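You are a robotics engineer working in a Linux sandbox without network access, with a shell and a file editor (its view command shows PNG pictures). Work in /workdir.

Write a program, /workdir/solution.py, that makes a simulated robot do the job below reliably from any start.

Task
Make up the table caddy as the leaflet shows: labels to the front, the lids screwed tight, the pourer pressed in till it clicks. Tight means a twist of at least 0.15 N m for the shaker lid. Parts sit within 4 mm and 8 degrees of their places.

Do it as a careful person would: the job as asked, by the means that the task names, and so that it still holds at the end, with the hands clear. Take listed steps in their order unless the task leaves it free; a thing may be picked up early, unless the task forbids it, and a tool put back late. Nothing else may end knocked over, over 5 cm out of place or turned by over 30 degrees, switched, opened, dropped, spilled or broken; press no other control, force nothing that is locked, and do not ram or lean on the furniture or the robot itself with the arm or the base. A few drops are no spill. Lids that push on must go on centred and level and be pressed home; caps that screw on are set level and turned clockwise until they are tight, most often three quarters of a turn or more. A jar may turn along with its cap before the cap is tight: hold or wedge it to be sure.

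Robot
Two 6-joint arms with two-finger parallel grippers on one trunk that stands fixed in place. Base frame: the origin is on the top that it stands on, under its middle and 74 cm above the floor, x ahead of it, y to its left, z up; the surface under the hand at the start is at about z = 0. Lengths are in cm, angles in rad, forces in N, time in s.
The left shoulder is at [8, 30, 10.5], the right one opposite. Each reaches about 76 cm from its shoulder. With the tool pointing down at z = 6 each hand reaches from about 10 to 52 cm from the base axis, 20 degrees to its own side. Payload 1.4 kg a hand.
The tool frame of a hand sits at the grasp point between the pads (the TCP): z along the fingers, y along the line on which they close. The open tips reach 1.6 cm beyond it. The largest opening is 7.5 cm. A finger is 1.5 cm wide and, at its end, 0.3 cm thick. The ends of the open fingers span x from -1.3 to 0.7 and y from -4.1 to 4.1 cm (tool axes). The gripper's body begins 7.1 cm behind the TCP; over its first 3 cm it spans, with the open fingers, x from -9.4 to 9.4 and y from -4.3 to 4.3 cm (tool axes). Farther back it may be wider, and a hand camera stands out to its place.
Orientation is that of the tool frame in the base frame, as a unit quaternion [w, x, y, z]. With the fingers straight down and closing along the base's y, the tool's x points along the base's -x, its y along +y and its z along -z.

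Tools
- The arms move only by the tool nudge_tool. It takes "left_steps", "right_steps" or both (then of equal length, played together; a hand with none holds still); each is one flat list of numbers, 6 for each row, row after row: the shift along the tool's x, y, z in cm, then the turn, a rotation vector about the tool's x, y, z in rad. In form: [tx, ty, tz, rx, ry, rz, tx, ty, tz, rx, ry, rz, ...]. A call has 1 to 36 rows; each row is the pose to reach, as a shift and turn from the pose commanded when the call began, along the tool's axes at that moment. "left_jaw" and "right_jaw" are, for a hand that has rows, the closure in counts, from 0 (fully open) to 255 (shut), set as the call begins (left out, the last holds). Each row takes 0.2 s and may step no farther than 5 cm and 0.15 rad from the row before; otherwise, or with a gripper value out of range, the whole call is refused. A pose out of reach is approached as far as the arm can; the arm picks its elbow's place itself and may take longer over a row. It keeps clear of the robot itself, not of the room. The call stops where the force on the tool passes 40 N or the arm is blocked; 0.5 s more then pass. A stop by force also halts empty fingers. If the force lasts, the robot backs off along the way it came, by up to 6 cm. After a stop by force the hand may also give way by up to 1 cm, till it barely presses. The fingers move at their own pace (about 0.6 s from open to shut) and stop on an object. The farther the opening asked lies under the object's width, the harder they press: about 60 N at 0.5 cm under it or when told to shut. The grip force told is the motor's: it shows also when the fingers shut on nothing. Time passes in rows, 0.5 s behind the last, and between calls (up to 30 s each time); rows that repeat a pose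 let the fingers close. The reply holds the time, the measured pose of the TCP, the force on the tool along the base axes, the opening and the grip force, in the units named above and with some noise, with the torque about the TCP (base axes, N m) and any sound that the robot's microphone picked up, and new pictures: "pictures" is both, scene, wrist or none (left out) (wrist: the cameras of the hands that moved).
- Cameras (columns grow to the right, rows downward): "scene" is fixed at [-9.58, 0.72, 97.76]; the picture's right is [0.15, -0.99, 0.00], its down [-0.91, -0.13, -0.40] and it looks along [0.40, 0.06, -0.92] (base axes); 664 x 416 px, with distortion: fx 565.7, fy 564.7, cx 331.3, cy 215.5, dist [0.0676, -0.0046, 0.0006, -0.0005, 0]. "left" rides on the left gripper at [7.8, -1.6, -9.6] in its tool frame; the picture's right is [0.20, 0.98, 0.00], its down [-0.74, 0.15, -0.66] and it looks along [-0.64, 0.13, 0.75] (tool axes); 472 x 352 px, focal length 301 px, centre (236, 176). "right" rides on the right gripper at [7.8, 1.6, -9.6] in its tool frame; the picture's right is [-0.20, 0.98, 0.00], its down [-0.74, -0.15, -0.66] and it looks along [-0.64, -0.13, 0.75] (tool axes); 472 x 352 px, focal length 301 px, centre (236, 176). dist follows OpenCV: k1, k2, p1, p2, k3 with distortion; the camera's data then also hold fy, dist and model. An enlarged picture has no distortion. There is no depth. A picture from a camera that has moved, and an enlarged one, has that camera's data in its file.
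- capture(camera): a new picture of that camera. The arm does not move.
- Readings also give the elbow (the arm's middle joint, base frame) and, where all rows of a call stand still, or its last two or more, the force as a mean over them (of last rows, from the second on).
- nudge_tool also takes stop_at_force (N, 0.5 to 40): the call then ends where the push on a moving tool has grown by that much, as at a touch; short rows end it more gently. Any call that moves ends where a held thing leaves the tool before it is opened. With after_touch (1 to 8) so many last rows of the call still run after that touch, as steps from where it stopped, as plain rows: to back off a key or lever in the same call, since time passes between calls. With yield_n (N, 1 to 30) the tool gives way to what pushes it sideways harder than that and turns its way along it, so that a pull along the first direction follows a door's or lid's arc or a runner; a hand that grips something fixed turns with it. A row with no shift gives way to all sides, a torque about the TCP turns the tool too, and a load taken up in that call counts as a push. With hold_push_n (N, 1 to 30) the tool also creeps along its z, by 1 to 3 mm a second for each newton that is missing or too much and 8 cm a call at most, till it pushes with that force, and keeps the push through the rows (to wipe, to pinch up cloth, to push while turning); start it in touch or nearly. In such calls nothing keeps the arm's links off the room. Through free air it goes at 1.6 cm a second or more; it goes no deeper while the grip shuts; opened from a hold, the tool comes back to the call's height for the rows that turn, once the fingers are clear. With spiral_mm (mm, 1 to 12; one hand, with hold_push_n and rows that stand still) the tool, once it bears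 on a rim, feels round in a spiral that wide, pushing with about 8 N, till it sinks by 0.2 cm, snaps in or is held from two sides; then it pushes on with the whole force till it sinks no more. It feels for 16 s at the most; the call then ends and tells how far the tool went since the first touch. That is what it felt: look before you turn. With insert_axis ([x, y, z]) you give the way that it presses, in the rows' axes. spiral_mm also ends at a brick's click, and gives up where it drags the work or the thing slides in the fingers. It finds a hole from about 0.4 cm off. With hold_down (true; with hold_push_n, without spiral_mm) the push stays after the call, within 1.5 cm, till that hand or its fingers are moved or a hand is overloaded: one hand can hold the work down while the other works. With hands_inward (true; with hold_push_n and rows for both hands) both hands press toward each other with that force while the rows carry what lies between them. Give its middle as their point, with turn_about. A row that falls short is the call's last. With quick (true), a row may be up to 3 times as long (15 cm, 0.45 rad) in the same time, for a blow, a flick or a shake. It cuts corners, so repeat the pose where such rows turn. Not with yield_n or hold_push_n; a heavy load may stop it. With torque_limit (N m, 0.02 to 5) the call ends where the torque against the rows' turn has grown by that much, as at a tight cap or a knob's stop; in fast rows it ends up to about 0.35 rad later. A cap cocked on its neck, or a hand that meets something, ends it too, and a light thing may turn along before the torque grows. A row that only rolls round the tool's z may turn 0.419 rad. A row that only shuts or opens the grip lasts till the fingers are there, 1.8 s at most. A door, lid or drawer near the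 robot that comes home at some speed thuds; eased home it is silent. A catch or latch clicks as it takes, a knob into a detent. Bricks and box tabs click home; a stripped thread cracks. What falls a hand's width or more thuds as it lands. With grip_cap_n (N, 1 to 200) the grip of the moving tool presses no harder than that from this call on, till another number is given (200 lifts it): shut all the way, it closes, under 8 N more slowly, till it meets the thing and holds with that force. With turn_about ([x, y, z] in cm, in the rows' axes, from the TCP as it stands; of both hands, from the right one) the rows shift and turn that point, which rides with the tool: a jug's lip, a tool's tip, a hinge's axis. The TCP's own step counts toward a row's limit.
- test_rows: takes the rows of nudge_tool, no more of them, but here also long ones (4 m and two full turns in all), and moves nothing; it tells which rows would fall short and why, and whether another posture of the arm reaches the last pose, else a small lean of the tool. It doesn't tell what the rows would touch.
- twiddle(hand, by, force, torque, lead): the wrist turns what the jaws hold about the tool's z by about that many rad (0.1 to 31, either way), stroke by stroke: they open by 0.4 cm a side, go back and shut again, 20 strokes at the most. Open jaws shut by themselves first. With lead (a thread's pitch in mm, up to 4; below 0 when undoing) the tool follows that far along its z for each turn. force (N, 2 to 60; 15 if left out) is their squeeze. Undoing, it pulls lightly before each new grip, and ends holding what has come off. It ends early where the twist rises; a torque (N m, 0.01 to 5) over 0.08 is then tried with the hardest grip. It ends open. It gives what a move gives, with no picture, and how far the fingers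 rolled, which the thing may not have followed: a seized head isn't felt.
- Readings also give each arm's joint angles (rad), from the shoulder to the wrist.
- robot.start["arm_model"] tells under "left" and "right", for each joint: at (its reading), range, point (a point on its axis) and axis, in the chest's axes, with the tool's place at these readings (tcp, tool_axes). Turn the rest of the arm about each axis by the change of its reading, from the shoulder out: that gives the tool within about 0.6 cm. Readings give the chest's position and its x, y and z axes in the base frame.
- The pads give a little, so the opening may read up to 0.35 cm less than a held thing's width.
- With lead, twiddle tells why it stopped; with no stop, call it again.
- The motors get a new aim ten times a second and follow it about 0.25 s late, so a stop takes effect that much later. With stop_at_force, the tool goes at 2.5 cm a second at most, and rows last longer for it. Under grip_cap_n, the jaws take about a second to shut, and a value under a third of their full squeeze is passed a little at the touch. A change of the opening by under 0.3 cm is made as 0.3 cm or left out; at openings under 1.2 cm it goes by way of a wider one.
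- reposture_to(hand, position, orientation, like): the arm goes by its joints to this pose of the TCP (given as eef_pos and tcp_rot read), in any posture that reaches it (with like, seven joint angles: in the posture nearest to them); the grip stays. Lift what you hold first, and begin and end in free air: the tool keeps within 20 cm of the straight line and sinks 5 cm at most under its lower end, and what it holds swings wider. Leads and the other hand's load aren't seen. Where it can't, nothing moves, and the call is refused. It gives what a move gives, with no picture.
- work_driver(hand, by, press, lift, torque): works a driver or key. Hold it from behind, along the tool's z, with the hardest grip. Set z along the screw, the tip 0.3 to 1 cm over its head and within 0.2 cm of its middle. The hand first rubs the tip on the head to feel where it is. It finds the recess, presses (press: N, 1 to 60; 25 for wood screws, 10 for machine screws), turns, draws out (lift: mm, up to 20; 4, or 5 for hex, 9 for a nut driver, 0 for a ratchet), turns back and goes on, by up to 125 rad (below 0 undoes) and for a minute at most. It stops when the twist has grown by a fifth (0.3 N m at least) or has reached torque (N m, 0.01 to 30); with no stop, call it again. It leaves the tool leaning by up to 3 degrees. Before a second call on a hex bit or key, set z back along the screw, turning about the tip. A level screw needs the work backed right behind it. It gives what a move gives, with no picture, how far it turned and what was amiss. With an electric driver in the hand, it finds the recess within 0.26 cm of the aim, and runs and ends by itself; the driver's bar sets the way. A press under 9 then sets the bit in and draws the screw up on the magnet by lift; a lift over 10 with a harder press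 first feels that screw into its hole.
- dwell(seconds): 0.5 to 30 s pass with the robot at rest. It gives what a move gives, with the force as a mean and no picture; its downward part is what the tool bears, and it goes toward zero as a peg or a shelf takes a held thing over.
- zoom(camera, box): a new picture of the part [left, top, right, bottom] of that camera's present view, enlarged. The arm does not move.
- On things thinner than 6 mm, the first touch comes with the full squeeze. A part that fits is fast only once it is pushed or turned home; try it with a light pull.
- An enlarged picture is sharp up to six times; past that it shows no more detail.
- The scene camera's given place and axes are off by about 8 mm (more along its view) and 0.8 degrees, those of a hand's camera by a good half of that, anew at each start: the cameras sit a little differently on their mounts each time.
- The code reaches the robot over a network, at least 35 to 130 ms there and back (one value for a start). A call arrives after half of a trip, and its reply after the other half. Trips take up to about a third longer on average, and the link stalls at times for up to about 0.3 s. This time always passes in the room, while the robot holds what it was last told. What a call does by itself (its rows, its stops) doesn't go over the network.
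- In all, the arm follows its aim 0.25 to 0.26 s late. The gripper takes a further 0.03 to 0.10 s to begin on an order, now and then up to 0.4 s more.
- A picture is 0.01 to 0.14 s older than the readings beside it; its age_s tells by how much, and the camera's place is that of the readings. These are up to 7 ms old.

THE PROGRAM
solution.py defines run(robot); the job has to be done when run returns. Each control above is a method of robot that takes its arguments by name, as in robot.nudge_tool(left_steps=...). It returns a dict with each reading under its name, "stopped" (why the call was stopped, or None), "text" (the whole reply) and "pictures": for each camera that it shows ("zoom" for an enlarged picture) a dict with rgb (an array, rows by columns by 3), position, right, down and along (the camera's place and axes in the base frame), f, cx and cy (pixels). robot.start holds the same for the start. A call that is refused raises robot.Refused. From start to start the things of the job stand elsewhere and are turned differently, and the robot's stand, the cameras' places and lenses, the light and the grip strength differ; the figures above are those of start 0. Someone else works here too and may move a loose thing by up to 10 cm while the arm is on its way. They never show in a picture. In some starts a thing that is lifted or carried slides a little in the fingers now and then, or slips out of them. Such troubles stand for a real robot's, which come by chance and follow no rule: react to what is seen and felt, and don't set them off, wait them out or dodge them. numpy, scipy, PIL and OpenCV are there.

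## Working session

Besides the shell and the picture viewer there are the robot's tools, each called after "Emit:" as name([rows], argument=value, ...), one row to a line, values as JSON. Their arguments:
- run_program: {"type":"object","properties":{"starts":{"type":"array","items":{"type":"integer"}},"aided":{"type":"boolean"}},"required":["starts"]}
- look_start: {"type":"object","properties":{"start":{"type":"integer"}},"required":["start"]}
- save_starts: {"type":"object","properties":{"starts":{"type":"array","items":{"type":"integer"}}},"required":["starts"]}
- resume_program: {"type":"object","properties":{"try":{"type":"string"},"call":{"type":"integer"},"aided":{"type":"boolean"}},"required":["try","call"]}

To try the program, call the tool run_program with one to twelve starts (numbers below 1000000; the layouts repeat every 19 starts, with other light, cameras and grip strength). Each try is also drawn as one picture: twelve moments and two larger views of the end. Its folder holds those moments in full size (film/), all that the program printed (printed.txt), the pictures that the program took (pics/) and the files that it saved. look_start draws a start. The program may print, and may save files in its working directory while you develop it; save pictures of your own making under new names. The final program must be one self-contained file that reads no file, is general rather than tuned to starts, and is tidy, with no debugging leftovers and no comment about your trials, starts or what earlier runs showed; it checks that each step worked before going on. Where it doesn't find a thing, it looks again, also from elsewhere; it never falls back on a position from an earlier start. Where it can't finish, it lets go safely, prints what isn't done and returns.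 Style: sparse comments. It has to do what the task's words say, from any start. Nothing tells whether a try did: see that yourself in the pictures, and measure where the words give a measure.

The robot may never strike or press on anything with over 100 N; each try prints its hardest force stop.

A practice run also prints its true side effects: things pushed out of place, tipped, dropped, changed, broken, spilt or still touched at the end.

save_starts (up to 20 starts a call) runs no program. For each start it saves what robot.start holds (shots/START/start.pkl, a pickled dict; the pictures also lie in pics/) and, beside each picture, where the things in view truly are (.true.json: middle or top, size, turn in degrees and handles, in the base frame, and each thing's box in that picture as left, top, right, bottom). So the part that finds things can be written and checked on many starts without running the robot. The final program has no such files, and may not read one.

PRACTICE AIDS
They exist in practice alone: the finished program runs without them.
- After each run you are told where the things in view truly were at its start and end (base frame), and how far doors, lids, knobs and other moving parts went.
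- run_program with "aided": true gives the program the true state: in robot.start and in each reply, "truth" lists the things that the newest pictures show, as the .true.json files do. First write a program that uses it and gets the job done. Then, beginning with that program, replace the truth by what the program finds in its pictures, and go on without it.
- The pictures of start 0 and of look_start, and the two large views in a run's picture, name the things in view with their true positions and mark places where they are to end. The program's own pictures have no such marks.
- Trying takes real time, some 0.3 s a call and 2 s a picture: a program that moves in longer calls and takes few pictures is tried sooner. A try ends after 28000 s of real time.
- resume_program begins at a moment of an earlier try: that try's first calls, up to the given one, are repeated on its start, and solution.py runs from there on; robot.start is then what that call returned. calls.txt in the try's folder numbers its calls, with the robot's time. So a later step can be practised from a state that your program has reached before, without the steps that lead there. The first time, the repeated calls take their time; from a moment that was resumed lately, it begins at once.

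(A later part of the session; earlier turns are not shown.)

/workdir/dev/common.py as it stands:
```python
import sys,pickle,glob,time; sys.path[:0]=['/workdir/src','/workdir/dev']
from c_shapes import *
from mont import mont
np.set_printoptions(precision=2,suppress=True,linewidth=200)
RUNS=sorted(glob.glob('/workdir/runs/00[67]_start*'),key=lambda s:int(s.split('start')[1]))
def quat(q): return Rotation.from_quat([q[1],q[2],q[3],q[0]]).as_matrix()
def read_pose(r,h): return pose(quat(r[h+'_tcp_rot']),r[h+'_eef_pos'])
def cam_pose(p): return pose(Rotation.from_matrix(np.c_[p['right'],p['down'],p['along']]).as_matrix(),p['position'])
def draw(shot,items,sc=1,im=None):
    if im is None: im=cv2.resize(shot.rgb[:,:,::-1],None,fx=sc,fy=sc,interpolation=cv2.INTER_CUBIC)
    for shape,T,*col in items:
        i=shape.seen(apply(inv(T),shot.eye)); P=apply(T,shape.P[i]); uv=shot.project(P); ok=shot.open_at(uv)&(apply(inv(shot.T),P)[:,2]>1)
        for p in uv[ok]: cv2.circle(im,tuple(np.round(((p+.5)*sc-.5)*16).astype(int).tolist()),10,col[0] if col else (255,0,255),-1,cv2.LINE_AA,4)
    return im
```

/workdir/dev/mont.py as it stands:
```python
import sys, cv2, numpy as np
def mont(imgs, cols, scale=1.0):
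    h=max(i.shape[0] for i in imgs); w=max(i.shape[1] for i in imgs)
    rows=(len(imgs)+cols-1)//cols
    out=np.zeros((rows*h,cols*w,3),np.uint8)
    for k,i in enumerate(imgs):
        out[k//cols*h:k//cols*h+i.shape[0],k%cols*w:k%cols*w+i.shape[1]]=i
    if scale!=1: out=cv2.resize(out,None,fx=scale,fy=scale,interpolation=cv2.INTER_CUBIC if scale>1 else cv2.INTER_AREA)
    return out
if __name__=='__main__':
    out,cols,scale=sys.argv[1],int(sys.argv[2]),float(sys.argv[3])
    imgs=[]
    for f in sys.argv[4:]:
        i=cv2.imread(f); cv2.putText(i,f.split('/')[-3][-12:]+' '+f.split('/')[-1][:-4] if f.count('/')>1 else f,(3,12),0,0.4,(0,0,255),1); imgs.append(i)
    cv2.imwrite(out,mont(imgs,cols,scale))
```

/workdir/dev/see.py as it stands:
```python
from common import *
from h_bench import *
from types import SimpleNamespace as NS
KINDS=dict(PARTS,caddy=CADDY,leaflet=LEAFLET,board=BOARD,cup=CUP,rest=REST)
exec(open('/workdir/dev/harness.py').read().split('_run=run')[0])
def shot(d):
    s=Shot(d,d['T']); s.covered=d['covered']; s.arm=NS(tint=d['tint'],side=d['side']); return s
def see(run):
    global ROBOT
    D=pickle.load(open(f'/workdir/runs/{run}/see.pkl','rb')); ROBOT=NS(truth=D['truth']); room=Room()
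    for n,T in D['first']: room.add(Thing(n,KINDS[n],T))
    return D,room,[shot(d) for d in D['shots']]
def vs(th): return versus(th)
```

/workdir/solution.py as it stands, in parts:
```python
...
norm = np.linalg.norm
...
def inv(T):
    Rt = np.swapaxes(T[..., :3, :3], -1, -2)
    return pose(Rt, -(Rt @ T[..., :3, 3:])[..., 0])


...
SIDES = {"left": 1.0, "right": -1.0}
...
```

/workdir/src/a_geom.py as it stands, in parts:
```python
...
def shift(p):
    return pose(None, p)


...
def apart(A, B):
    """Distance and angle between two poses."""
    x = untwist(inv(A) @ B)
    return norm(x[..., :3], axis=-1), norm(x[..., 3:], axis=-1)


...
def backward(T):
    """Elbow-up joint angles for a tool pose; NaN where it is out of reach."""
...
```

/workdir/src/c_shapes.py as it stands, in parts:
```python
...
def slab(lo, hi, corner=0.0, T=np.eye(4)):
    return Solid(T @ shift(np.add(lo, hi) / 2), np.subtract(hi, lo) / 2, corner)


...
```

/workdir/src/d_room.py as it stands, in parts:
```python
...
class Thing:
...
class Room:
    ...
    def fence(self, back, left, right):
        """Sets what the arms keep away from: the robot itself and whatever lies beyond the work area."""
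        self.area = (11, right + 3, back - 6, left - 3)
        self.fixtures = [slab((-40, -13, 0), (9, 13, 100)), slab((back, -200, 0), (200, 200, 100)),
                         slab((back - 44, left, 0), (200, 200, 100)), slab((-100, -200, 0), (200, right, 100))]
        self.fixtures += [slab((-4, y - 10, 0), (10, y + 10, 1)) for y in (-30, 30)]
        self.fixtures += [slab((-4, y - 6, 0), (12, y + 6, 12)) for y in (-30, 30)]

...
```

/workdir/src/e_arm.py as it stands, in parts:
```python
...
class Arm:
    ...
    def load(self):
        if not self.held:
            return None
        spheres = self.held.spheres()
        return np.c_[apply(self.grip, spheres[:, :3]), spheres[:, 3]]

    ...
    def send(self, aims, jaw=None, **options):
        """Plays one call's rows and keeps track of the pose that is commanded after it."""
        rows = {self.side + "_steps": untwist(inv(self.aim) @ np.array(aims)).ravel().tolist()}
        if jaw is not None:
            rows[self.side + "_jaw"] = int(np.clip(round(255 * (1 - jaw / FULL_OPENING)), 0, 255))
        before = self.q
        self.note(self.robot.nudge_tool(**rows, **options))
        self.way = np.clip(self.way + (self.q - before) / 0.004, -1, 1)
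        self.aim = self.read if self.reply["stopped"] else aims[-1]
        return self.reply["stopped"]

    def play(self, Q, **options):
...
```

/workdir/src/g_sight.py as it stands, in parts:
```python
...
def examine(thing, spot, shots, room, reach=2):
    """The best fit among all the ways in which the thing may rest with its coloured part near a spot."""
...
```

Emit:
run_program(starts=[12,7,15,13], aided=true)

```text
start 12: the program ran to its end; ended at 325 s after 114 calls; force stops 0; side effects: none; picture: runs/012_start12/film.png
truly, at the start (base frame, cm): cheese shaker middle [56.3, 39.5, 2.3], turned -92.0 degrees; chilli shaker middle [41.8, 34.1, 4.9], turned -47.0 degrees; oregano shaker middle [45.3, -22.2, 4.9], turned 85.0 degrees; oil cruet middle [56.8, -31.0, 3.0], turned -90.0 degrees; table number sign middle [35.7, -24.0, 8.4], turned -93.0 degrees; shaker lid middle [30.7, 26.8, 1.7], turned -90.0 degrees; shaker lid middle [30.7, 35.2, 1.7], turned -90.0 degrees; shaker lid middle [29.2, -20.9, 1.7], turned -99.0 degrees; oil pourer middle [28.5, -28.1, 4.1], turned -93.0 degrees; white parts board middle [36.7, 31.0, 0.4], turned -90.0 degrees; sign rest middle [35.7, -24.0, 2.6], turned -93.0 degrees; grey parts board middle [36.2, -24.0, 1.1], turned -93.0 degrees; napkin middle [36.2, -52.1, 1.6], its own corners [[40.2, -55.3, 0.1], [35.0, -61.2, 1.6], [25.8, -49.1, 0.1], [46.0, -39.5, 0.1]], 34% lying open; table caddy middle [37.7, 3.0, 2.5], turned -90.0 degrees; caddy leaflet middle [61.5, 5.8, 13.3], turned -90.0 degrees
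truly, at the end (base frame, cm): cheese shaker middle [56.3, 39.5, 2.3], turned -92.0 degrees; chilli shaker middle [41.8, 34.1, 4.9], turned -47.0 degrees; oregano shaker middle [45.3, -22.2, 4.9], turned 85.0 degrees; oil cruet middle [56.8, -31.0, 3.0], turned -90.0 degrees; table number sign middle [35.7, -24.0, 8.4], turned -93.0 degrees; shaker lid middle [30.7, 26.8, 1.7], turned -90.0 degrees; shaker lid middle [30.7, 35.2, 1.7], turned -90.0 degrees; shaker lid middle [29.2, -20.9, 1.7], turned -99.0 degrees; oil pourer middle [28.5, -28.1, 4.1], turned -93.0 degrees; sign rest middle [35.7, -24.0, 2.6], turned -93.0 degrees; grey parts board middle [36.2, -24.0, 1.1], turned -93.0 degrees; napkin middle [36.2, -52.1, 1.6], its own corners [[40.2, -55.3, 0.1], [35.0, -61.2, 1.6], [25.8, -49.1, 0.1], [46.0, -39.5, 0.1]], 34% lying open; white parts board middle [36.7, 31.0, 0.4], turned -90.0 degrees; table caddy middle [37.7, 3.0, 2.5], turned -90.0 degrees
   seek oil 0.71 0.55 746 0.71 [ 51. -31.   3.] 0.71 0.55 679 0.70 [ 51. -31.   3.]
   measure oil 1 0.65 0.48 168 0.85
   measure oil 2 0.67 0.49 340 0.82
   seek oregano 0.86 0.65 753 0.88 [ 46. -22.   1.]
   seek chilli 0.86 0.69 502 0.75 [42. 34.  1.]
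   seek cheese 0.83 0.62 742 0.91 [52. 39.  2.]
   seek lid 0.98 0.81 298 0.85 [31. 35.  1.]
   seek lid 0.82 0.67 257 0.72 [ 29. -21.   1.]
   seek lid 0.93 0.78 325 0.74 [31. 27.  1.]
   seek sign 0.87 0.74 496 0.60 [ 36. -24.   1.] 0.42 0.36 288 0.34 [ 30. -14.   1.]
   seek pourer 0.88 0.71 458 0.80 [ 29. -28.   1.]
caddy d[ 0.02 -0.04 -0.23] t0/0 y0; BAD leaflet d[-0.54  0.11 -0.05] t0/0 y-0; board d[-0.09 -0.17 -0.04] t0/0 y0; board d[ 0.1   0.   -0.76] t0/0 y0; cup [ 28.6 -28.1   1.5] t0 y-3; BAD oil d[ 0.38 -0.01 -0.19] t90/90 y0; oregano d[ 0.27 -0.03 -0.08] t0/0 y1; chilli d[ 0.04 -0.14  0.04] t0/0 y0; cheese d[ 0.1  -0.15 -0.24] t90/90 y0; lid d[ 0.02 -0.17 -0.09] t0/0 y0; lid d[ 0.2  -0.16 -0.11] t0/0 y0; lid d[ 0.02 -0.13 -0.08] t0/0 y0; BAD sign d[ 0.3  -0.09 -0.31] t1/0 y-0; BAD rest d[ 0.19 -0.09 -0.36] t1/0 y-0; pourer d[ 0.27 -0.14 -0.06] t0/0 y0
   measure oil 1 0.63 0.47 166 0.79
   marks [0.91  nan  nan  nan]
   measure oil 2 0.68 0.51 275 0.76
BAD oil d[ 0.47  0.07 -0.46] t90/90 y0 faced
   measure oregano 1 0.74 0.61 159 0.73
   marks [ nan  nan  nan 0.15]
   measure oregano 2 0.74 0.56 318 0.81
   marks [ nan 0.27 0.08 0.16]
   measure oregano 3 0.75 0.55 451 0.83
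   marks [ nan 0.27 0.08 0.16]
oregano d[0.32 0.02 0.03] t0/0 y1 faced
   measure chilli 1 0.79 0.67 159 0.70
   marks [0.87  nan  nan  nan]
   measure chilli 2 0.79 0.64 312 0.71
chilli d[ 0.    0.02 -0.05] t1/0 y0 faced
   measure cheese 1 0.69 0.50 149 0.95
   marks [0.72 0.18  nan  nan]
   measure cheese 2 0.63 0.42 298 0.92
   measure cheese 3 0.65 0.44 449 0.91
cheese d[-0.02  0.22 -0.3 ] t89/90 y0 faced
   measure lid 1 0.83 0.75 85 0.78
   measure lid 2 0.91 0.76 145 0.88
lid d[-0.06 -0.07 -0.12] t1/0 y0
   measure lid 1 0.78 0.70 74 0.80
   measure lid 2 0.88 0.73 148 0.88
lid d[-0.05 -0.15 -0.08] t1/0 y0
   measure lid 1 0.84 0.77 82 0.77
   measure lid 2 0.91 0.76 159 0.87
lid d[-0.15  0.02 -0.07] t1/0 y0
   measure sign 1 0.90 0.78 129 0.80
   measure sign 2 0.86 0.70 258 0.79
BAD sign d[ 0.34  0.03 -0.26] t1/0 y0
   measure pourer 1 0.82 0.73 120 0.67
   measure pourer 2 0.85 0.72 240 0.69
pourer d[ 0.21  0.02 -0.07] t1/0 y0
calls 115 cpu 57

start 7: the program ran to its end; ended at 423 s after 151 calls; force stops 0; side effects: none; picture: runs/012_start7/film.png
truly, at the start (base frame, cm): cheese shaker middle [38.0, 21.1, 4.9], turned 85.0 degrees; chilli shaker middle [48.2, 33.2, 4.9], turned -173.0 degrees; oregano shaker middle [44.8, -22.6, 4.9], turned -175.0 degrees; oil cruet middle [57.9, -42.3, 2.3], turned -22.0 degrees; table number sign middle [36.6, -30.8, 8.4], turned -93.0 degrees; shaker lid middle [29.9, 21.4, 1.7], turned -94.0 degrees; shaker lid middle [30.4, 29.8, 1.7], turned -94.0 degrees; shaker lid middle [29.4, -25.9, 1.7], turned -93.0 degrees; oil pourer middle [29.4, -35.0, 4.1], turned -93.0 degrees; sign rest middle [36.6, -30.8, 2.6], turned -93.0 degrees; grey parts board middle [37.1, -30.8, 1.1],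 turned -93.0 degrees; white parts board middle [36.1, 25.2, 0.4], turned -94.0 degrees; napkin middle [36.2, -57.1, 1.6], its own corners [[40.2, -60.3, 0.1], [35.0, -66.2, 1.6], [25.8, -54.1, 0.1], [46.0, -44.5, 0.1]], 34% lying open; table caddy middle [37.7, -2.0, 2.5], turned -90.0 degrees; caddy leaflet middle [63.0, 2.5, 13.3], turned -90.0 degrees
truly, at the end (base frame, cm): cheese shaker middle [38.0, 21.1, 4.9], turned 85.0 degrees; chilli shaker middle [48.2, 33.2, 4.9], turned -173.0 degrees; oregano shaker middle [44.8, -22.6, 4.9], turned -175.0 degrees; oil cruet middle [57.9, -42.3, 2.3], turned -22.0 degrees; table number sign middle [36.6, -30.8, 8.4], turned -93.0 degrees; shaker lid middle [29.9, 21.4, 1.7], turned -94.0 degrees; shaker lid middle [30.4, 29.8, 1.7], turned -94.0 degrees; shaker lid middle [29.4, -25.9, 1.7], turned -93.0 degrees; oil pourer middle [29.4, -35.0, 4.1], turned -93.0 degrees; napkin middle [36.2, -57.1, 1.6], its own corners [[40.2, -60.3, 0.1], [35.0, -66.2, 1.6], [25.8, -54.1, 0.1], [46.0, -44.5, 0.1]], 34% lying open; sign rest middle [36.6, -30.8, 2.6], turned -93.0 degrees; grey parts board middle [37.1, -30.8, 1.1], turned -93.0 degrees; white parts board middle [36.1, 25.2, 0.4], turned -94.0 degrees
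-31.   1.]
   measure sign 1 0.80 0.69 160 0.68
   measure sign 2 0.81 0.68 320 0.67
   seek pourer 0.84 0.73 300 0.61 [ 30. -35.   1.]
caddy d[ 0.04  0.05 -0.23] t0/0 y0; BAD leaflet d[-0.55  0.09 -0.05] t0/0 y0; board d[-0.23  0.03 -0.  ] t0/0 y0; board d[-0.02  0.15 -0.74] t0/0 y1; cup [ 29.4 -34.8   1.5] t0 y-2; BAD oil d[ 0.01 -0.04 -0.43] t90/90 y0; oregano d[ 0.1   0.04 -0.08] t1/0 y-0; chilli d[-0.01  0.04 -0.04] t0/0 y1; cheese d[-0.02 -0.04  0.1 ] t0/0 y1; lid d[-0.05 -0.01  0.  ] t0/0 y0; lid d[ 0.07  0.03 -0.11] t0/0 y0; lid d[-0.01  0.01 -0.08] t0/0 y0; BAD sign d[ 0.31  0.01 -0.38] t0/0 y0; BAD rest d[ 0.27 -0.01 -0.43] t0/0 y0; pourer d[ 0.19  0.07 -0.05] t0/0 y0
   measure oil 1 0.58 0.45 169 0.65
   marks [0.19 0.25  nan  nan]
   measure oil 2 0.51 0.39 340 0.56
   seek oil 0.68 0.51 451 0.74 [ 52. -40.   2.] 0.66 0.50 306 0.75 [ 52. -40.   2.]
   measure oil 1 0.59 0.45 169 0.72
   measure oil 2 0.65 0.48 336 0.76
   measure oil 3 0.66 0.48 484 0.77
   measure oil 1 0.64 0.49 168 0.74
   marks [0.16  nan  nan  nan]
   measure oil 2 0.63 0.47 298 0.71
   marks [0.15 0.19  nan  nan]
   measure oil 3 0.63 0.46 466 0.73
   marks [0.32 0.26  nan  nan]
   measure oil 4 0.63 0.47 638 0.68
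   marks [0.33 0.26  nan 0.92]
   measure oil 5 0.64 0.47 809 0.72
   measure oil 6 0.65 0.49 928 0.70
BAD oil d[ 0.25 -0.1  -0.64] t91/90 y0 faced
   measure oregano 1 0.66 0.54 159 0.67
   marks [0.1   nan  nan 0.92]
   measure oregano 2 0.72 0.55 291 0.79
oregano d[ 0.17  0.03 -0.16] t1/0 y-0 faced
   measure chilli 1 0.79 0.63 152 0.88
   marks [ nan  nan 0.29  nan]
   measure chilli 2 0.78 0.60 307 0.85
   marks [0.9  0.21 0.28  nan]
chilli d[-0.03  0.07 -0.15] t1/0 y0 faced
   measure cheese 1 0.73 0.56 155 0.85
   marks [nan nan 0.3 nan]
   measure cheese 2 0.74 0.60 312 0.67
   marks [ nan 0.2  0.29  nan]
   measure cheese 3 0.76 0.60 455 0.71
   marks [0.82 0.2  0.29 0.14]
cheese d[-0.01 -0.01  0.16] t1/0 y0 faced
   measure lid 1 0.77 0.69 80 0.73
   measure lid 2 0.86 0.72 143 0.83
lid d[-0.04 -0.12 -0.12] t1/0 y0
   measure lid 1 0.73 0.62 84 0.80
   measure lid 2 0.82 0.66 145 0.87
lid d[-0.01  0.02 -0.12] t1/0 y0
   measure lid 1 0.73 0.71 73 0.54
   measure lid 2 0.83 0.71 147 0.72
lid d[ 0.01  0.06 -0.07] t0/0 y0
   measure sign 1 0.87 0.76 133 0.73
   measure sign 2 0.86 0.73 263 0.67
sign d[ 0.2   0.15 -0.29] t1/0 y1
   measure pourer 1 0.77 0.68 116 0.65
   measure pourer 2 0.84 0.69 251 0.72
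pourer d[0.04 0.14 0.03] t1/0 y0
calls 152 cpu 89

start 15: the program ran to its end; ended at 377 s after 136 calls; force stops 0; side effects: none; picture: runs/012_start15/film.png
truly, at the start (base frame, cm): cheese shaker middle [45.6, 8.0, 4.9], turned -20.0 degrees; chilli shaker middle [38.6, 12.7, 4.9], turned 62.0 degrees; oregano shaker middle [42.8, -30.6, 4.6], turned 90.0 degrees; oil cruet middle [38.6, -48.1, 7.1], turned -81.0 degrees; table number sign middle [32.1, -41.1, 8.4], turned -91.0 degrees; shaker lid middle [26.6, 8.7, 1.7], turned 81.0 degrees; shaker lid middle [30.1, 21.1, 1.7], turned -97.0 degrees; shaker lid middle [24.7, -36.5, 1.7], turned -91.0 degrees; oil pourer middle [23.3, -42.0, 2.0], turned -79.0 degrees; white parts board middle [35.5, 16.2, 0.4], turned -97.0 degrees; sign rest middle [32.1, -41.1, 2.6], turned -91.0 degrees; grey parts board middle [32.6, -41.2, 1.1], turned -91.0 degrees; napkin middle [36.2, -67.1, 1.6], its own corners [[40.2, -70.3, 0.1], [35.0, -76.2, 1.6], [25.8, -64.1, 0.1], [46.0, -54.5, 0.1]], 34% lying open; table caddy middle [37.7, -12.0, 2.5], turned -90.0 degrees; caddy leaflet middle [62.8, -9.4, 13.3], turned -92.0 degrees
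truly, at the end (base frame, cm): cheese shaker middle [45.6, 8.0, 4.9], turned -20.0 degrees; chilli shaker middle [38.6, 12.7, 4.9], turned 62.0 degrees; oregano shaker middle [42.8, -30.6, 4.6], turned 90.0 degrees; oil cruet middle [38.6, -48.1, 7.1], turned -81.0 degrees; table number sign middle [32.1, -41.1, 8.4], turned -91.0 degrees; shaker lid middle [26.6, 8.7, 1.7], turned 81.0 degrees; shaker lid middle [30.1, 21.1, 1.7], turned -97.0 degrees; shaker lid middle [24.7, -36.5, 1.7], turned -91.0 degrees; oil pourer middle [23.3, -42.0, 2.0], turned -79.0 degrees; sign rest middle [32.1, -41.1, 2.6], turned -91.0 degrees; grey parts board middle [32.6, -41.2, 1.1], turned -91.0 degrees; napkin middle [36.2, -67.1, 1.6], its own corners [[40.2, -70.3, 0.1], [35.0, -76.2, 1.6], [25.8, -64.1, 0.1], [46.0, -54.5, 0.1]], 34% lying open; table caddy middle [37.7, -12.0, 2.5], turned -90.0 degrees; white parts board middle [35.5, 16.2, 0.4], turned -97.0 degrees
.71 0.58 157 0.71
   measure chilli 2 0.75 0.58 317 0.78
   seek cheese 0.74 0.56 563 0.78 [46.  8.  1.] 0.59 0.41 466 0.78 [44.  8.  2.]
   measure cheese 1 0.67 0.52 154 0.78
   measure cheese 2 0.70 0.52 302 0.79
   seek lid 0.86 0.69 349 0.80 [ 25. -37.   1.]
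   seek lid 0.79 0.68 385 0.55 [27.  9.  1.]
   seek lid 0.78 0.72 289 0.40 [30. 21.  1.] 0.52 0.38 339 0.62 [ 24. -41.   1.]
   seek sign 0.72 0.65 224 0.42 [ 32. -42.   1.] 0.60 0.71 43 0.32 [ 9. 20.  0.]
   measure sign 1 0.78 0.68 158 0.64
   measure sign 2 0.85 0.70 318 0.74
   seek pourer 0.88 0.71 622 0.74 [ 26. -41.   2.]
caddy d[-0.03 -0.07 -0.23] t0/0 y0; BAD leaflet d[-0.57 -0.1  -0.09] t0/0 y0; board d[-0.07 -0.01 -0.01] t0/0 y-0; board d[-0.07  0.07 -0.73] t0/0 y-0; cup [ 24.9 -45.5   1.5] t0 y-1; oil d[ 0.03 -0.    0.04] t1/0 y0; oregano d[-0.   -0.05 -0.14] t21/20 y1; chilli d[ 0.05 -0.04  0.02] t2/0 y-1; cheese d[ 0.03 -0.15 -0.22] t2/0 y-1; lid d[-0.01 -0.04  0.04] t0/0 y0; lid d[ 0.1   0.01 -0.08] t0/0 y0; lid d[ 0.06  0.01 -0.12] t0/0 y0; sign d[ 0.1  -0.11 -0.14] t1/0 y-0; rest d[ 0.02 -0.13 -0.19] t1/0 y-0; pourer d[-0.19  0.   -0.08] t90/90 y0
   measure oil 1 0.69 0.63 161 0.44
   marks [ nan  nan  nan 0.25]
   measure oil 2 0.73 0.62 333 0.54
   marks [0.93 0.26  nan 0.25]
oil d[ 0.13 -0.1   0.13] t1/0 y-0 faced
   measure oregano 1 0.72 0.61 159 0.64
   marks [0.18  nan  nan 0.13]
   measure oregano 2 0.73 0.60 291 0.63
   marks [0.18  nan  nan 0.1 ]
   measure oregano 3 0.74 0.59 450 0.67
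   marks [0.18 0.88  nan 0.1 ]
oregano d[ 0.05  0.07 -0.05] t21/20 y0 faced
   measure chilli 1 0.68 0.54 159 0.74
   marks [ nan  nan  nan 0.18]
   measure chilli 2 0.71 0.56 307 0.71
   marks [0.17 0.93  nan 0.23]
chilli d[-0.    0.   -0.05] t2/0 y1 faced
   measure cheese 1 0.64 0.48 159 0.81
   marks [ nan  nan  nan 0.17]
   measure cheese 2 0.72 0.53 308 0.83
   marks [0.8   nan  nan 0.17]
cheese d[ 0.02 -0.03 -0.12] t1/0 y1 faced
   measure lid 1 0.80 0.71 88 0.79
   measure lid 2 0.89 0.73 172 0.86
lid d[ 0.02 -0.05  0.02] t1/0 y0
   measure lid 1 0.69 0.62 85 0.66
   measure lid 2 0.78 0.64 166 0.79
lid d[-0.13 -0.04  0.03] t1/0 y0
   measure lid 1 0.73 0.69 74 0.63
   measure lid 2 0.81 0.69 146 0.73
BAD lid d[-0.4  -0.07 -0.08] t2/0 y0
   measure sign 1 0.91 0.80 133 0.75
   measure sign 2 0.89 0.74 256 0.75
BAD sign d[ 0.23 -0.25 -0.28] t1/0 y-0
   measure pourer 1 0.78 0.67 139 0.67
   measure pourer 2 0.82 0.66 266 0.79
pourer d[-0.03 -0.08  0.05] t90/90 y0
calls 137 cpu 72

start 13: the program ran to its end; ended at 677 s after 220 calls; force stops 0; side effects: caddy board b is still touched; caddy rest is still touched; caddy sign is still touched; picture: runs/012_start13/film.png
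truly, at the start (base frame, cm): cheese shaker middle [47.4, 42.0, 4.9], turned -7.0 degrees; chilli shaker middle [43.3, 54.9, 4.9], turned -113.0 degrees; oregano shaker middle [49.6, 2.1, 2.3], turned -89.0 degrees; oil cruet middle [30.7, -18.8, 7.1], turned -10.0 degrees; table number sign middle [32.6, -10.4, 8.4], turned -98.0 degrees; shaker lid middle [30.7, 41.8, 1.7], turned -90.0 degrees; shaker lid middle [30.7, 50.2, 1.7], turned -90.0 degrees; shaker lid middle [26.6, -4.4, 1.7], turned 116.0 degrees; oil pourer middle [23.4, -12.4, 2.0], turned -21.0 degrees; napkin middle [36.2, -37.1, 1.6], its own corners [[40.2, -40.3, 0.1], [35.0, -46.2, 1.6], [25.8, -34.1, 0.1], [46.0, -24.5, 0.1]], 34% lying open; white parts board middle [36.7, 46.0, 0.4], turned -90.0 degrees; sign rest middle [32.6, -10.4, 2.6], turned -98.0 degrees; grey parts board middle [33.1, -10.4, 1.1], turned -98.0 degrees; table caddy middle [37.7, 18.0, 2.5], turned -90.0 degrees
truly, at the end (base frame, cm): cheese shaker middle [47.4, 42.0, 4.9], turned -7.0 degrees; chilli shaker middle [43.3, 54.9, 4.9], turned -113.0 degrees; oregano shaker middle [49.6, 2.1, 2.3], turned -89.0 degrees; oil cruet middle [29.3, -20.7, 7.1], turned -12.0 degrees; table number sign middle [25.5, -15.6, 8.5], turned -66.0 degrees; shaker lid middle [30.7, 41.8, 1.7], turned -90.0 degrees; shaker lid middle [30.7, 50.2, 1.7], turned -90.0 degrees; oil pourer middle [21.7, -14.2, 2.0], turned -23.0 degrees; grey parts board middle [31.5, -12.9, 1.1], turned -100.0 degrees; sign rest middle [26.3, -15.3, 2.7], turned -66.0 degrees; table caddy middle [37.3, 13.8, 2.5], turned -93.0 degrees; napkin middle [36.2, -37.1, 1.6], its own corners [[40.2, -40.3, 0.1], [35.0, -46.2, 1.6], [25.8, -34.1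, 0.1], [45.9, -24.6, 0.1]], 34% lying open; caddy leaflet middle [62.6, 16.3, 13.3], turned -91.0 degrees
re oil 4 0.68 0.56 615 0.52
oil d[-0.01 -0.02  0.13] t1/0 y0 faced
   measure oregano 1 0.58 0.49 148 0.52
   marks [0.14  nan  nan 0.22]
   measure oregano 2 0.57 0.45 307 0.55
   marks [0.15  nan  nan 0.22]
   measure oregano 3 0.56 0.42 456 0.64
   seek oregano 0.74 0.61 427 0.59 [48. -1.  2.] 0.59 0.44 402 0.66 [47.  2.  2.]
   measure oregano 1 0.58 0.49 159 0.52
   measure oregano 2 0.59 0.44 303 0.68
   measure oregano 3 0.57 0.40 458 0.74
   measure oregano 1 0.64 0.51 148 0.72
   measure oregano 2 0.59 0.45 306 0.65
   measure oregano 3 0.58 0.42 455 0.70
   seek oregano 0.74 0.61 427 0.59 [48. -1.  2.] 0.59 0.44 398 0.65 [47.  2.  2.]
   measure oregano 1 0.57 0.47 159 0.55
   measure oregano 2 0.58 0.43 302 0.70
   measure oregano 3 0.57 0.39 456 0.75
   measure oregano 1 0.65 0.51 148 0.73
   measure oregano 2 0.60 0.46 306 0.66
   measure oregano 3 0.59 0.42 455 0.71
   seek oregano 0.72 0.60 495 0.52 [48. -1.  2.] 0.59 0.44 398 0.65 [47.  2.  2.]
   measure oregano 1 0.50 0.46 68 0.50
   measure oregano 2 0.60 0.45 241 0.71
   measure oregano 3 0.60 0.46 368 0.63
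   measure oregano 4 0.63 0.46 368 0.73
Traceback (most recent call last):
  File "solution.py", line 1447, in run
    try: _run(R)
         ~~~~^^^
  File "solution.py", line 1416, in run
    if t.kind.rests: b.inspect(t); print(versus(t))
                     ~~~~~~~~~^^^
  File "solution.py", line 1391, in inspect
    self.relocate(thing)
    ~~~~~~~~~~~~~^^^^^^^
  File "solution.py", line 1408, in relocate
    self.seek(thing, np.clip((x - 15, y - 15, x + 15, y + 15), self.room.area[:2] * 2, self.room.area[2:] * 2))
    ~~~~~~~~~^^^^^^^^^^^^^^^^^^^^^^^^^^^^^^^^^^^^^^^^^^^^^^^^^^^^^^^^^^^^^^^^^^^^^^^^^^^^^^^^^^^^^^^^^^^^^^^^^^
  File "solution.py", line 1343, in seek
    if merit(fit) > SURE or (merit(fit) > 0.5 and self.measure(thing)):
                                                  ~~~~~~~~~~~~^^^^^^^
  File "solution.py", line 1374, in measure
    shots.append(self.close_up(thing, shots, unread))
                 ~~~~~~~~~~~~~^^^^^^^^^^^^^^^^^^^^^^
  File "solution.py", line 1367, in close_up
    self.use(arm).take_stance(merits[arm], in_sight)
    ~~~~~~~~~~~~~~~~~~~~~~~~~^^^^^^^^^^^^^^^^^^^^^^^
  File "solution.py", line 980, in take_stance
    self.travel(self.postures[i])
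    ~~~~~~~~~~~^^^^^^^^^^^^^^^^^^
  File "solution.py", line 867, in travel
    raise Trouble(f"no free way for the {self.side} arm")
<run_path>.Trouble: no free way for the left arm

calls 221 cpu 114
```

View /workdir/runs/012_start13/film.png

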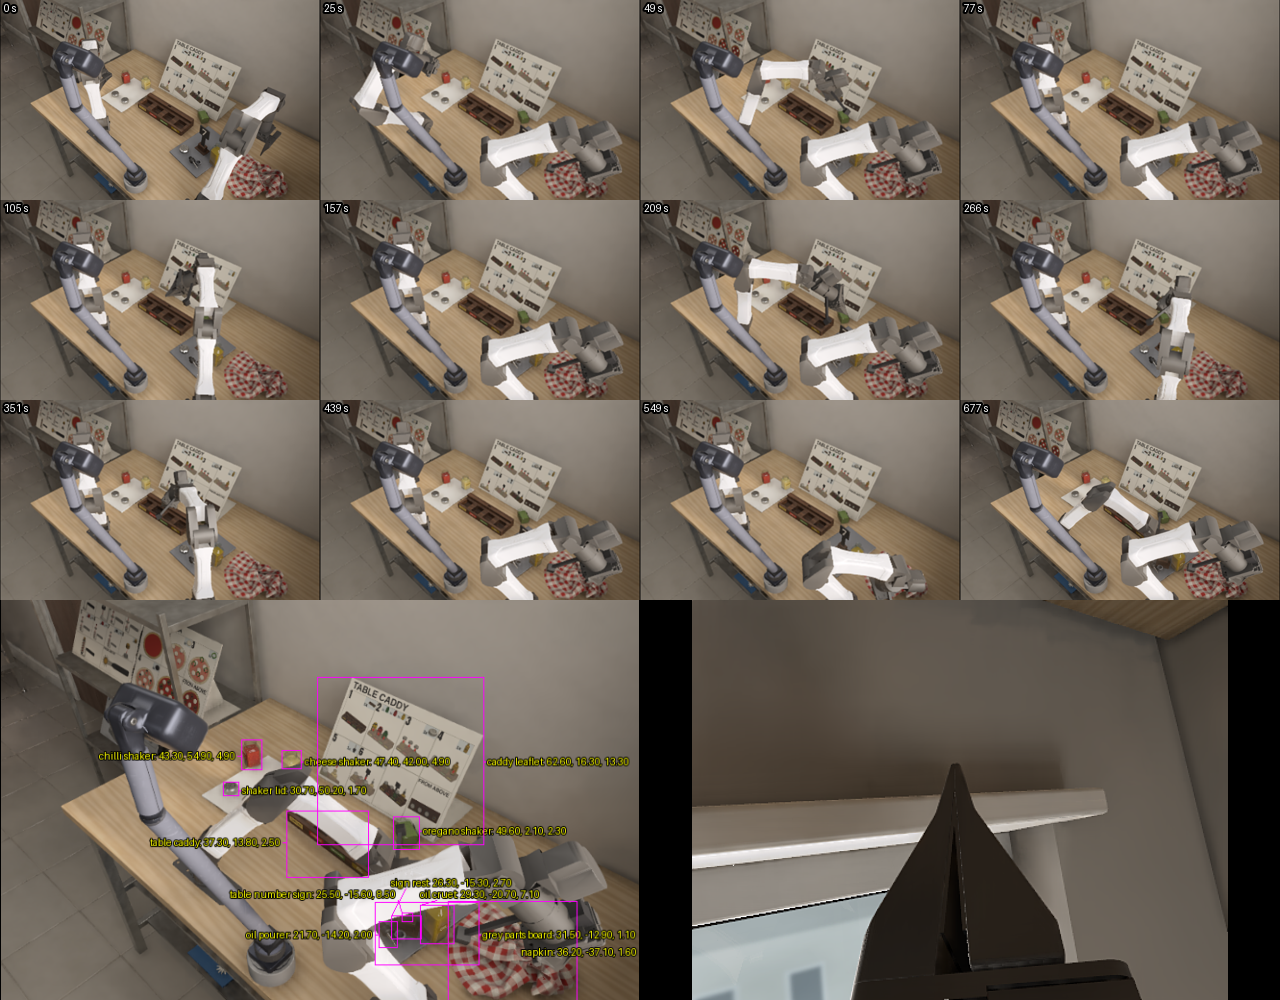

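```bash
cd /workdir && export OMP_NUM_THREADS=1 && head -c 2500 runs/012_start13/printed.txt; cat > dev/moved.py <<'E'
from common import *
L=pickle.load(open(f'/workdir/runs/{sys.argv[1]}/log.pkl','rb')); last={}
for i,(n,k,r) in enumerate(L):
    for t in r.get('truth') or []:
        if 'size' not in t or 'lid' in t['name']: continue
        c=np.array(t['centre'])
        if t['name'] in last and norm(c-last[t['name']][1])>.15: print(last[t['name']][0],'->',i,t['name'],last[t['name']][1],c)
        last[t['name']]=i,c
E
python dev/moved.py 012_start13
```

```text
   seek oil 0.74 0.62 707 0.56 [ 31. -19.   1.] 0.60 0.48 655 0.56 [ 31. -18.   1.]
   measure oil 1 0.69 0.58 171 0.61
   measure oil 2 0.69 0.58 335 0.54
   seek oregano 0.75 0.58 480 0.72 [48. -1.  2.] 0.71 0.54 360 0.75 [47. -1.  2.]
   measure oregano 1 0.56 0.44 128 0.68
   measure oregano 2 0.53 0.38 274 0.67
   measure oregano 3 0.59 0.45 422 0.61
   measure oregano 1 0.58 0.46 128 0.67
   measure oregano 2 0.55 0.41 274 0.65
   measure oregano 3 0.59 0.45 422 0.62
   seek oregano 0.73 0.54 584 0.80 [48. -1.  2.] 0.71 0.52 470 0.81 [47. -1.  2.]
   measure oregano 1 0.59 0.47 128 0.68
   measure oregano 2 0.55 0.41 274 0.66
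   measure oregano 3 0.55 0.39 422 0.71
   measure oregano 1 0.52 0.40 160 0.60
   measure oregano 2 0.56 0.43 305 0.62
   measure oregano 3 0.57 0.42 454 0.67
   seek oregano 0.76 0.56 577 0.88 [47. -1.  2.]
   seek chilli 0.78 0.58 654 0.84 [43. 55.  1.]
   seek cheese 0.78 0.59 730 0.81 [48. 42.  1.]
   seek lid 0.82 0.62 343 0.88 [27. -4.  1.]
   seek lid 0.92 0.75 387 0.78 [31. 50.  1.] 0.54 0.42 348 0.58 [ 25. -12.   1.]
   seek lid 0.89 0.73 268 0.80 [31. 42.  1.] 0.55 0.42 342 0.59 [ 25. -11.   1.]
   seek sign 0.83 0.69 617 0.64 [ 33. -10.   1.] 0.43 0.38 261 0.31 [26. -0.  1.]
   seek pourer 0.78 0.61 608 0.75 [24. -9.  2.]
caddy d[-0.02  0.01 -0.23] t0/0 y0; BAD leaflet d[-0.41 -0.25 -0.08] t0/0 y0; board d[-0.03 -0.12 -0.02] t0/0 y-0; board d[-0.14 -0.17 -0.74] t0/0 y-1; cup [ 24.9 -13.9   1.5] t0 y-9; oil d[-0.08  0.12 -0.17] t1/0 y0; oregano d[ 0.09  0.16 -0.24] t87/90 y0; chilli d[ 0.01 -0.18 -0.  ] t0/0 y0; cheese d[ 0.15 -0.07 -0.12] t0/0 y0; lid d[-0.06 -0.09 -0.1 ] t0/0 y0; lid d[ 0.14 -0.11 -0.01] t0/0 y0; lid d[ 0.15  0.08 -0.13] t0/0 y0; sign d[ 0.05  0.06 -0.24] t0/0 y-1; rest d[ 0.04  0.06 -0.29] t0/0 y-1; BAD pourer d[-0.1  -0.07 -0.4 ] t89/90 y0
   measure oil 1 0.64 0.55 171 0.53
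   marks [0.9 nan nan 0.2]
   measure oil 2 0.65 0.55 323 0.49
   measure oil 3 0.62 0.53 455 0.40
   measure oil 4 0.68 0.56 615 0.52
oil d[-0.01 -0.02  0.13] t1/0 y0 faced
   measure oregano 1 0.58 0.49 148 0.52
   marks [0.14  nan  nan 0.22]
   measure oregano 2 0.57 0.45 307 0.55
   marks [0.15  nan  nan 0.22]
   measure oregano 3 0.56 0.42 456 0.64
   seek oregano 0.74 0.61 427 0.59 [48. -1.  2.] 0.59 0.44 402 0.66 [47.  2.  2.]
   measure oregano 1 0.58 0.49 159 0.52
   measure oregano 2 0.59 0.44 303 0.68
   measure oregano 3 0.57 0.40 458 0.74
   measure oregano 1 0.64 0.51 148 0.72
   measure oregano 2 0.59 0.45 306 0210 -> 211 table number sign [ 32.6 -10.4   8.4] [ 31.9 -10.7   8.4]
210 -> 211 table caddy [37.7 18.   2.5] [37.1 15.9  2.5]
209 -> 211 sign rest [ 32.6 -10.4   2.6] [ 32.3 -10.4   2.6]
216 -> 217 table number sign [ 31.9 -10.7   8.4] [ 31.2 -10.8   8.4]
216 -> 217 table caddy [37.2 16.   2.5] [37.1 15.2  2.5]
215 -> 217 sign rest [ 32.3 -10.4   2.6] [ 31.6 -10.3   2.6]
218 -> 219 oil cruet [ 30.7 -18.8   7.1] [ 29.3 -20.7   7.1]
218 -> 219 table number sign [ 31.2 -10.8   8.4] [ 25.5 -15.6   8.5]
218 -> 219 oil pourer [ 23.4 -12.4   2. ] [ 21.7 -14.2   2. ]
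218 -> 219 grey parts board [ 33.1 -10.4   1.1] [ 31.5 -12.9   1.1]
218 -> 219 sign rest [ 31.6 -10.3   2.6] [ 26.3 -15.3   2.7]
218 -> 219 table caddy [37.1 15.2  2.5] [37.3 13.8  2.5]
```

```bash
cd /workdir && export OMP_NUM_THREADS=1 && cat > dev/joints.py <<'E'
from common import *
L=pickle.load(open(f'/workdir/runs/{sys.argv[1]}/log.pkl','rb')); h=sys.argv[2]
for i in range(int(sys.argv[3]),min(len(L),int(sys.argv[4]))):
    n,k,r=L[i]
    if h+'_steps' in k:
        q=backward(inv(shift([6,30*SIDES[h],0]))@read_pose(r,h)); print(i,len(k[h+'_steps'])//6,np.array(r[h+'_joint angles']),q,r[h+'_eef_pos'],r[h+'_elbow'],r[h+'_force'],r['stopped'],r['text'][-200:] if 'short' in r['text'] else '')
E
python dev/joints.py 012_start13 left 195 222
```

```text
195 24 [-0.9  -0.55  0.    1.61  1.32  1.57 -0.  ] [ 0.9  -0.55  0.04 -0.25  0.   -0.  ] [18.44, 45.82, 29.65] [-1.22, 20.81, 33.12] [1.2, 0.3, 1.0] None 
199 4 [-0.91 -0.55  0.    1.61  1.32  1.57 -0.  ] [ 0.9  -0.55  0.04 -0.25  0.   -0.  ] [18.42, 45.83, 29.62] [-1.22, 20.81, 33.12] [0.4, 0.4, -0.1] None 
200 13 [-1.05 -0.54  0.    2.23  1.33  1.29 -1.35] [ 1.05 -0.54  0.66 -0.24 -0.28 -1.35] [13.96, 43.07, 11.63] [0.32, 19.88, 33.09] [0.7, 0.1, 0.0] None 
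202 12 [-1.2  -0.71  0.    2.32  1.33  1.04 -0.8 ] [ 1.2  -0.71  0.75 -0.24 -0.53 -0.8 ] [15.37, 38.36, 12.07] [0.38, 15.79, 30.49] [1.5, 0.3, 0.4] None 5]
right_elbow: [-1.31, -20.69, 33.01]
left joints allow a turn about the tool's z of: [1.222, 0.0]
chest position: [-0.0, -0.01, 10.49]
chest axes: [[1.0, 0.0, 0.0], [0.0, 1.0, 0.0], [0.0, 0.0, 1.0]]
204 8 [-0.37 -0.57  0.    1.7   1.26  1.89 -0.14] [ 0.37 -0.57  0.13 -0.32  0.32 -0.14] [22.43, 42.62, 28.93] [-5.48, 25.51, 32.7] [-0.5, 1.1, 1.1] None 
211 24 [ 0.94  0.53  0.    1.67  0.95  2.23 -0.69] [-0.94  0.53  0.1  -0.61  0.66 -0.69] [36.75, 9.19, 5.08] [15.0, 17.7, 33.39] [4.6, 10.6, 13.5] None 
213 24 [-0.35 -0.58  0.    1.71  1.25  1.9  -0.13] [ 0.35 -0.58  0.13 -0.32  0.33 -0.13] [22.47, 42.39, 28.98] [-5.7, 25.72, 32.59] [0.4, -0.9, 0.2] None 
217 25 [ 0.96  0.58  0.    1.57  0.97  2.31 -1.05] [-0.96  0.58 -0.01 -0.59  0.73 -1.05] [39.55, 6.56, 6.97] [15.51, 16.49, 32.5] [0.6, 7.1, 14.4] None 
219 9 [ 1.14  0.7   0.    1.49  0.65  2.09 -1.73] [-1.14  0.7  -0.09 -0.92  0.52 -1.73] [37.36, -9.48, 2.86] [13.91, 12.72, 30.68] [1.4, 5.8, 17.1] None 
```

```bash
cd /workdir && export OMP_NUM_THREADS=1 && python - <<'E'
import pickle,glob,re,collections
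L=pickle.load(open('runs/012_start13/log.pkl','rb'))
print(L[202][2]['text'][:700]); print([k for k in L[202][2]])
for f in sorted(glob.glob('runs/01[12]*/log.pkl')):
    for i,(n,k,r) in enumerate(pickle.load(open(f,'rb'))):
        if n=='nudge_tool' and not r['text'].startswith('time_s'): 
            t=r['text'].split('time_s')[0]
            if not re.fullmatch(r'(Ran|ran|done|Done).{0,40}\n?',t): print(f[5:16],i,t[:300].replace('\n',' | '))
E
```

```text
time_s: 627.4
left_eef_pos: [15.37, 38.36, 12.07]
left_tcp_rot: [0.272, -0.162, 0.947, -0.058]
left_force: [1.5, 0.3, 0.4]
left_wrist_torque: [0.02, 0.01, 0.0]
left_opening: 0.0
left_grip_force: 34.5
left_joint angles: [-1.197, -0.712, 0.0, 2.321, 1.328, 1.04, -0.803]
left_elbow: [0.38, 15.79, 30.49]
left hand out of reach, approached as far as the arm can: row 7 (row 7: the arm would meet the robot's body; short by 0.3 cm and 0.052 rad)
right_eef_pos: [18.5, -45.81, 29.33]
right_tcp_rot: [0.33, 0.403, 0.838, -0.161]
right_force: [1.1, 0.6, 0.5]
right_wrist_torque: [-0.03, 0.0, -0.03]
right_opening: 0.0
right_grip_force: 37.3
right_joint angles: [-0.902, -0.552, 0.0, 1.628, 1.311, 1.569, -0.
['stopped', 'text', 'time_s', 'left_eef_pos', 'left_tcp_rot', 'left_force', 'left_wrist_torque', 'left_opening', 'left_grip_force', 'left_joint angles', 'left_elbow', 'left hand out of reach, approached as far as the arm can', 'right_eef_pos', 'right_tcp_rot', 'right_force', 'right_wrist_torque', 'right_opening', 'right_grip_force', 'right_joint angles', 'right_elbow', "left joints allow a turn about the tool's z of", 'chest position', 'chest axes', 'truth', 'pictures']
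```

```bash
cd /workdir && export OMP_NUM_THREADS=1 OPENBLAS_NUM_THREADS=1
python - <<'E'
p='/workdir/src/e_arm.py'; s=open(p).read()
s=s.replace('''        self.aim = self.read if self.reply["stopped"] else aims[-1]
        return self.reply["stopped"]
''','''        far, turned = apart(self.read, aims[-1])
        short = far > 4 or turned > 0.25 or any(key.startswith(self.side + " hand out of reach") for key in self.reply)
        stopped = self.reply["stopped"] or ("out of reach" if short else None)
        self.aim = self.read if stopped else aims[-1]
        return stopped
''')
open(p,'w').write(s)
p='/workdir/src/d_room.py'; s=open(p).read()
s=s.replace("slab((-4, y - 6, 0), (12, y + 6, 12)) for y","slab((-1, y - 7, 0), (13, y + 7, 17), 7) for y")
open(p,'w').write(s)
E
cat > dev/p6.py <<'E'
from see import *
ims=[]
for run,name,idx in (('012_start13','oregano',(0,1,2,12)),('012_start12','cheese',(0,1,2)),('012_start7','oil',(0,))):
    D,room,shots=see(run); th=room[name]; ss=[shot(d) for n,d in D['close'] if n==name]
    for i in idx:
        s=ss[i]; f=examine(th,th.heart,[s],room); ims.append(draw(s,[(th.kind.shape,f.T)],1.5)); th2=Thing(name,th.kind,f.T); print(vs(th2),f.support)
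cv2.imwrite('v/a.png',mont(ims,3,.8))
E
python dev/p6.py
```

```text
BAD oregano d[ 0.38  0.23 -0.01] t90/90 y0 0.372242838621866
oregano d[ 0.13 -0.23 -0.02] t90/90 y0 0.5029921483555295
oregano d[ 0.11  0.18 -0.02] t90/90 y0 0.5297898941570395
BAD oregano d[ 0.4   0.53 -0.02] t90/90 y0 0.34244411277769726
BAD cheese d[-0.32 -0.53 -0.03] t90/90 y0 0.4734171840979852
BAD cheese d[ 0.26  0.26 -0.24] t90/90 y0 0.4271864009016452
BAD cheese d[-0.2   0.45 -0.06] t90/90 y0 0.4518552869993841
BAD oil d[-4.77  1.45 -0.01] t90/90 y0 0.4017491465367831
```

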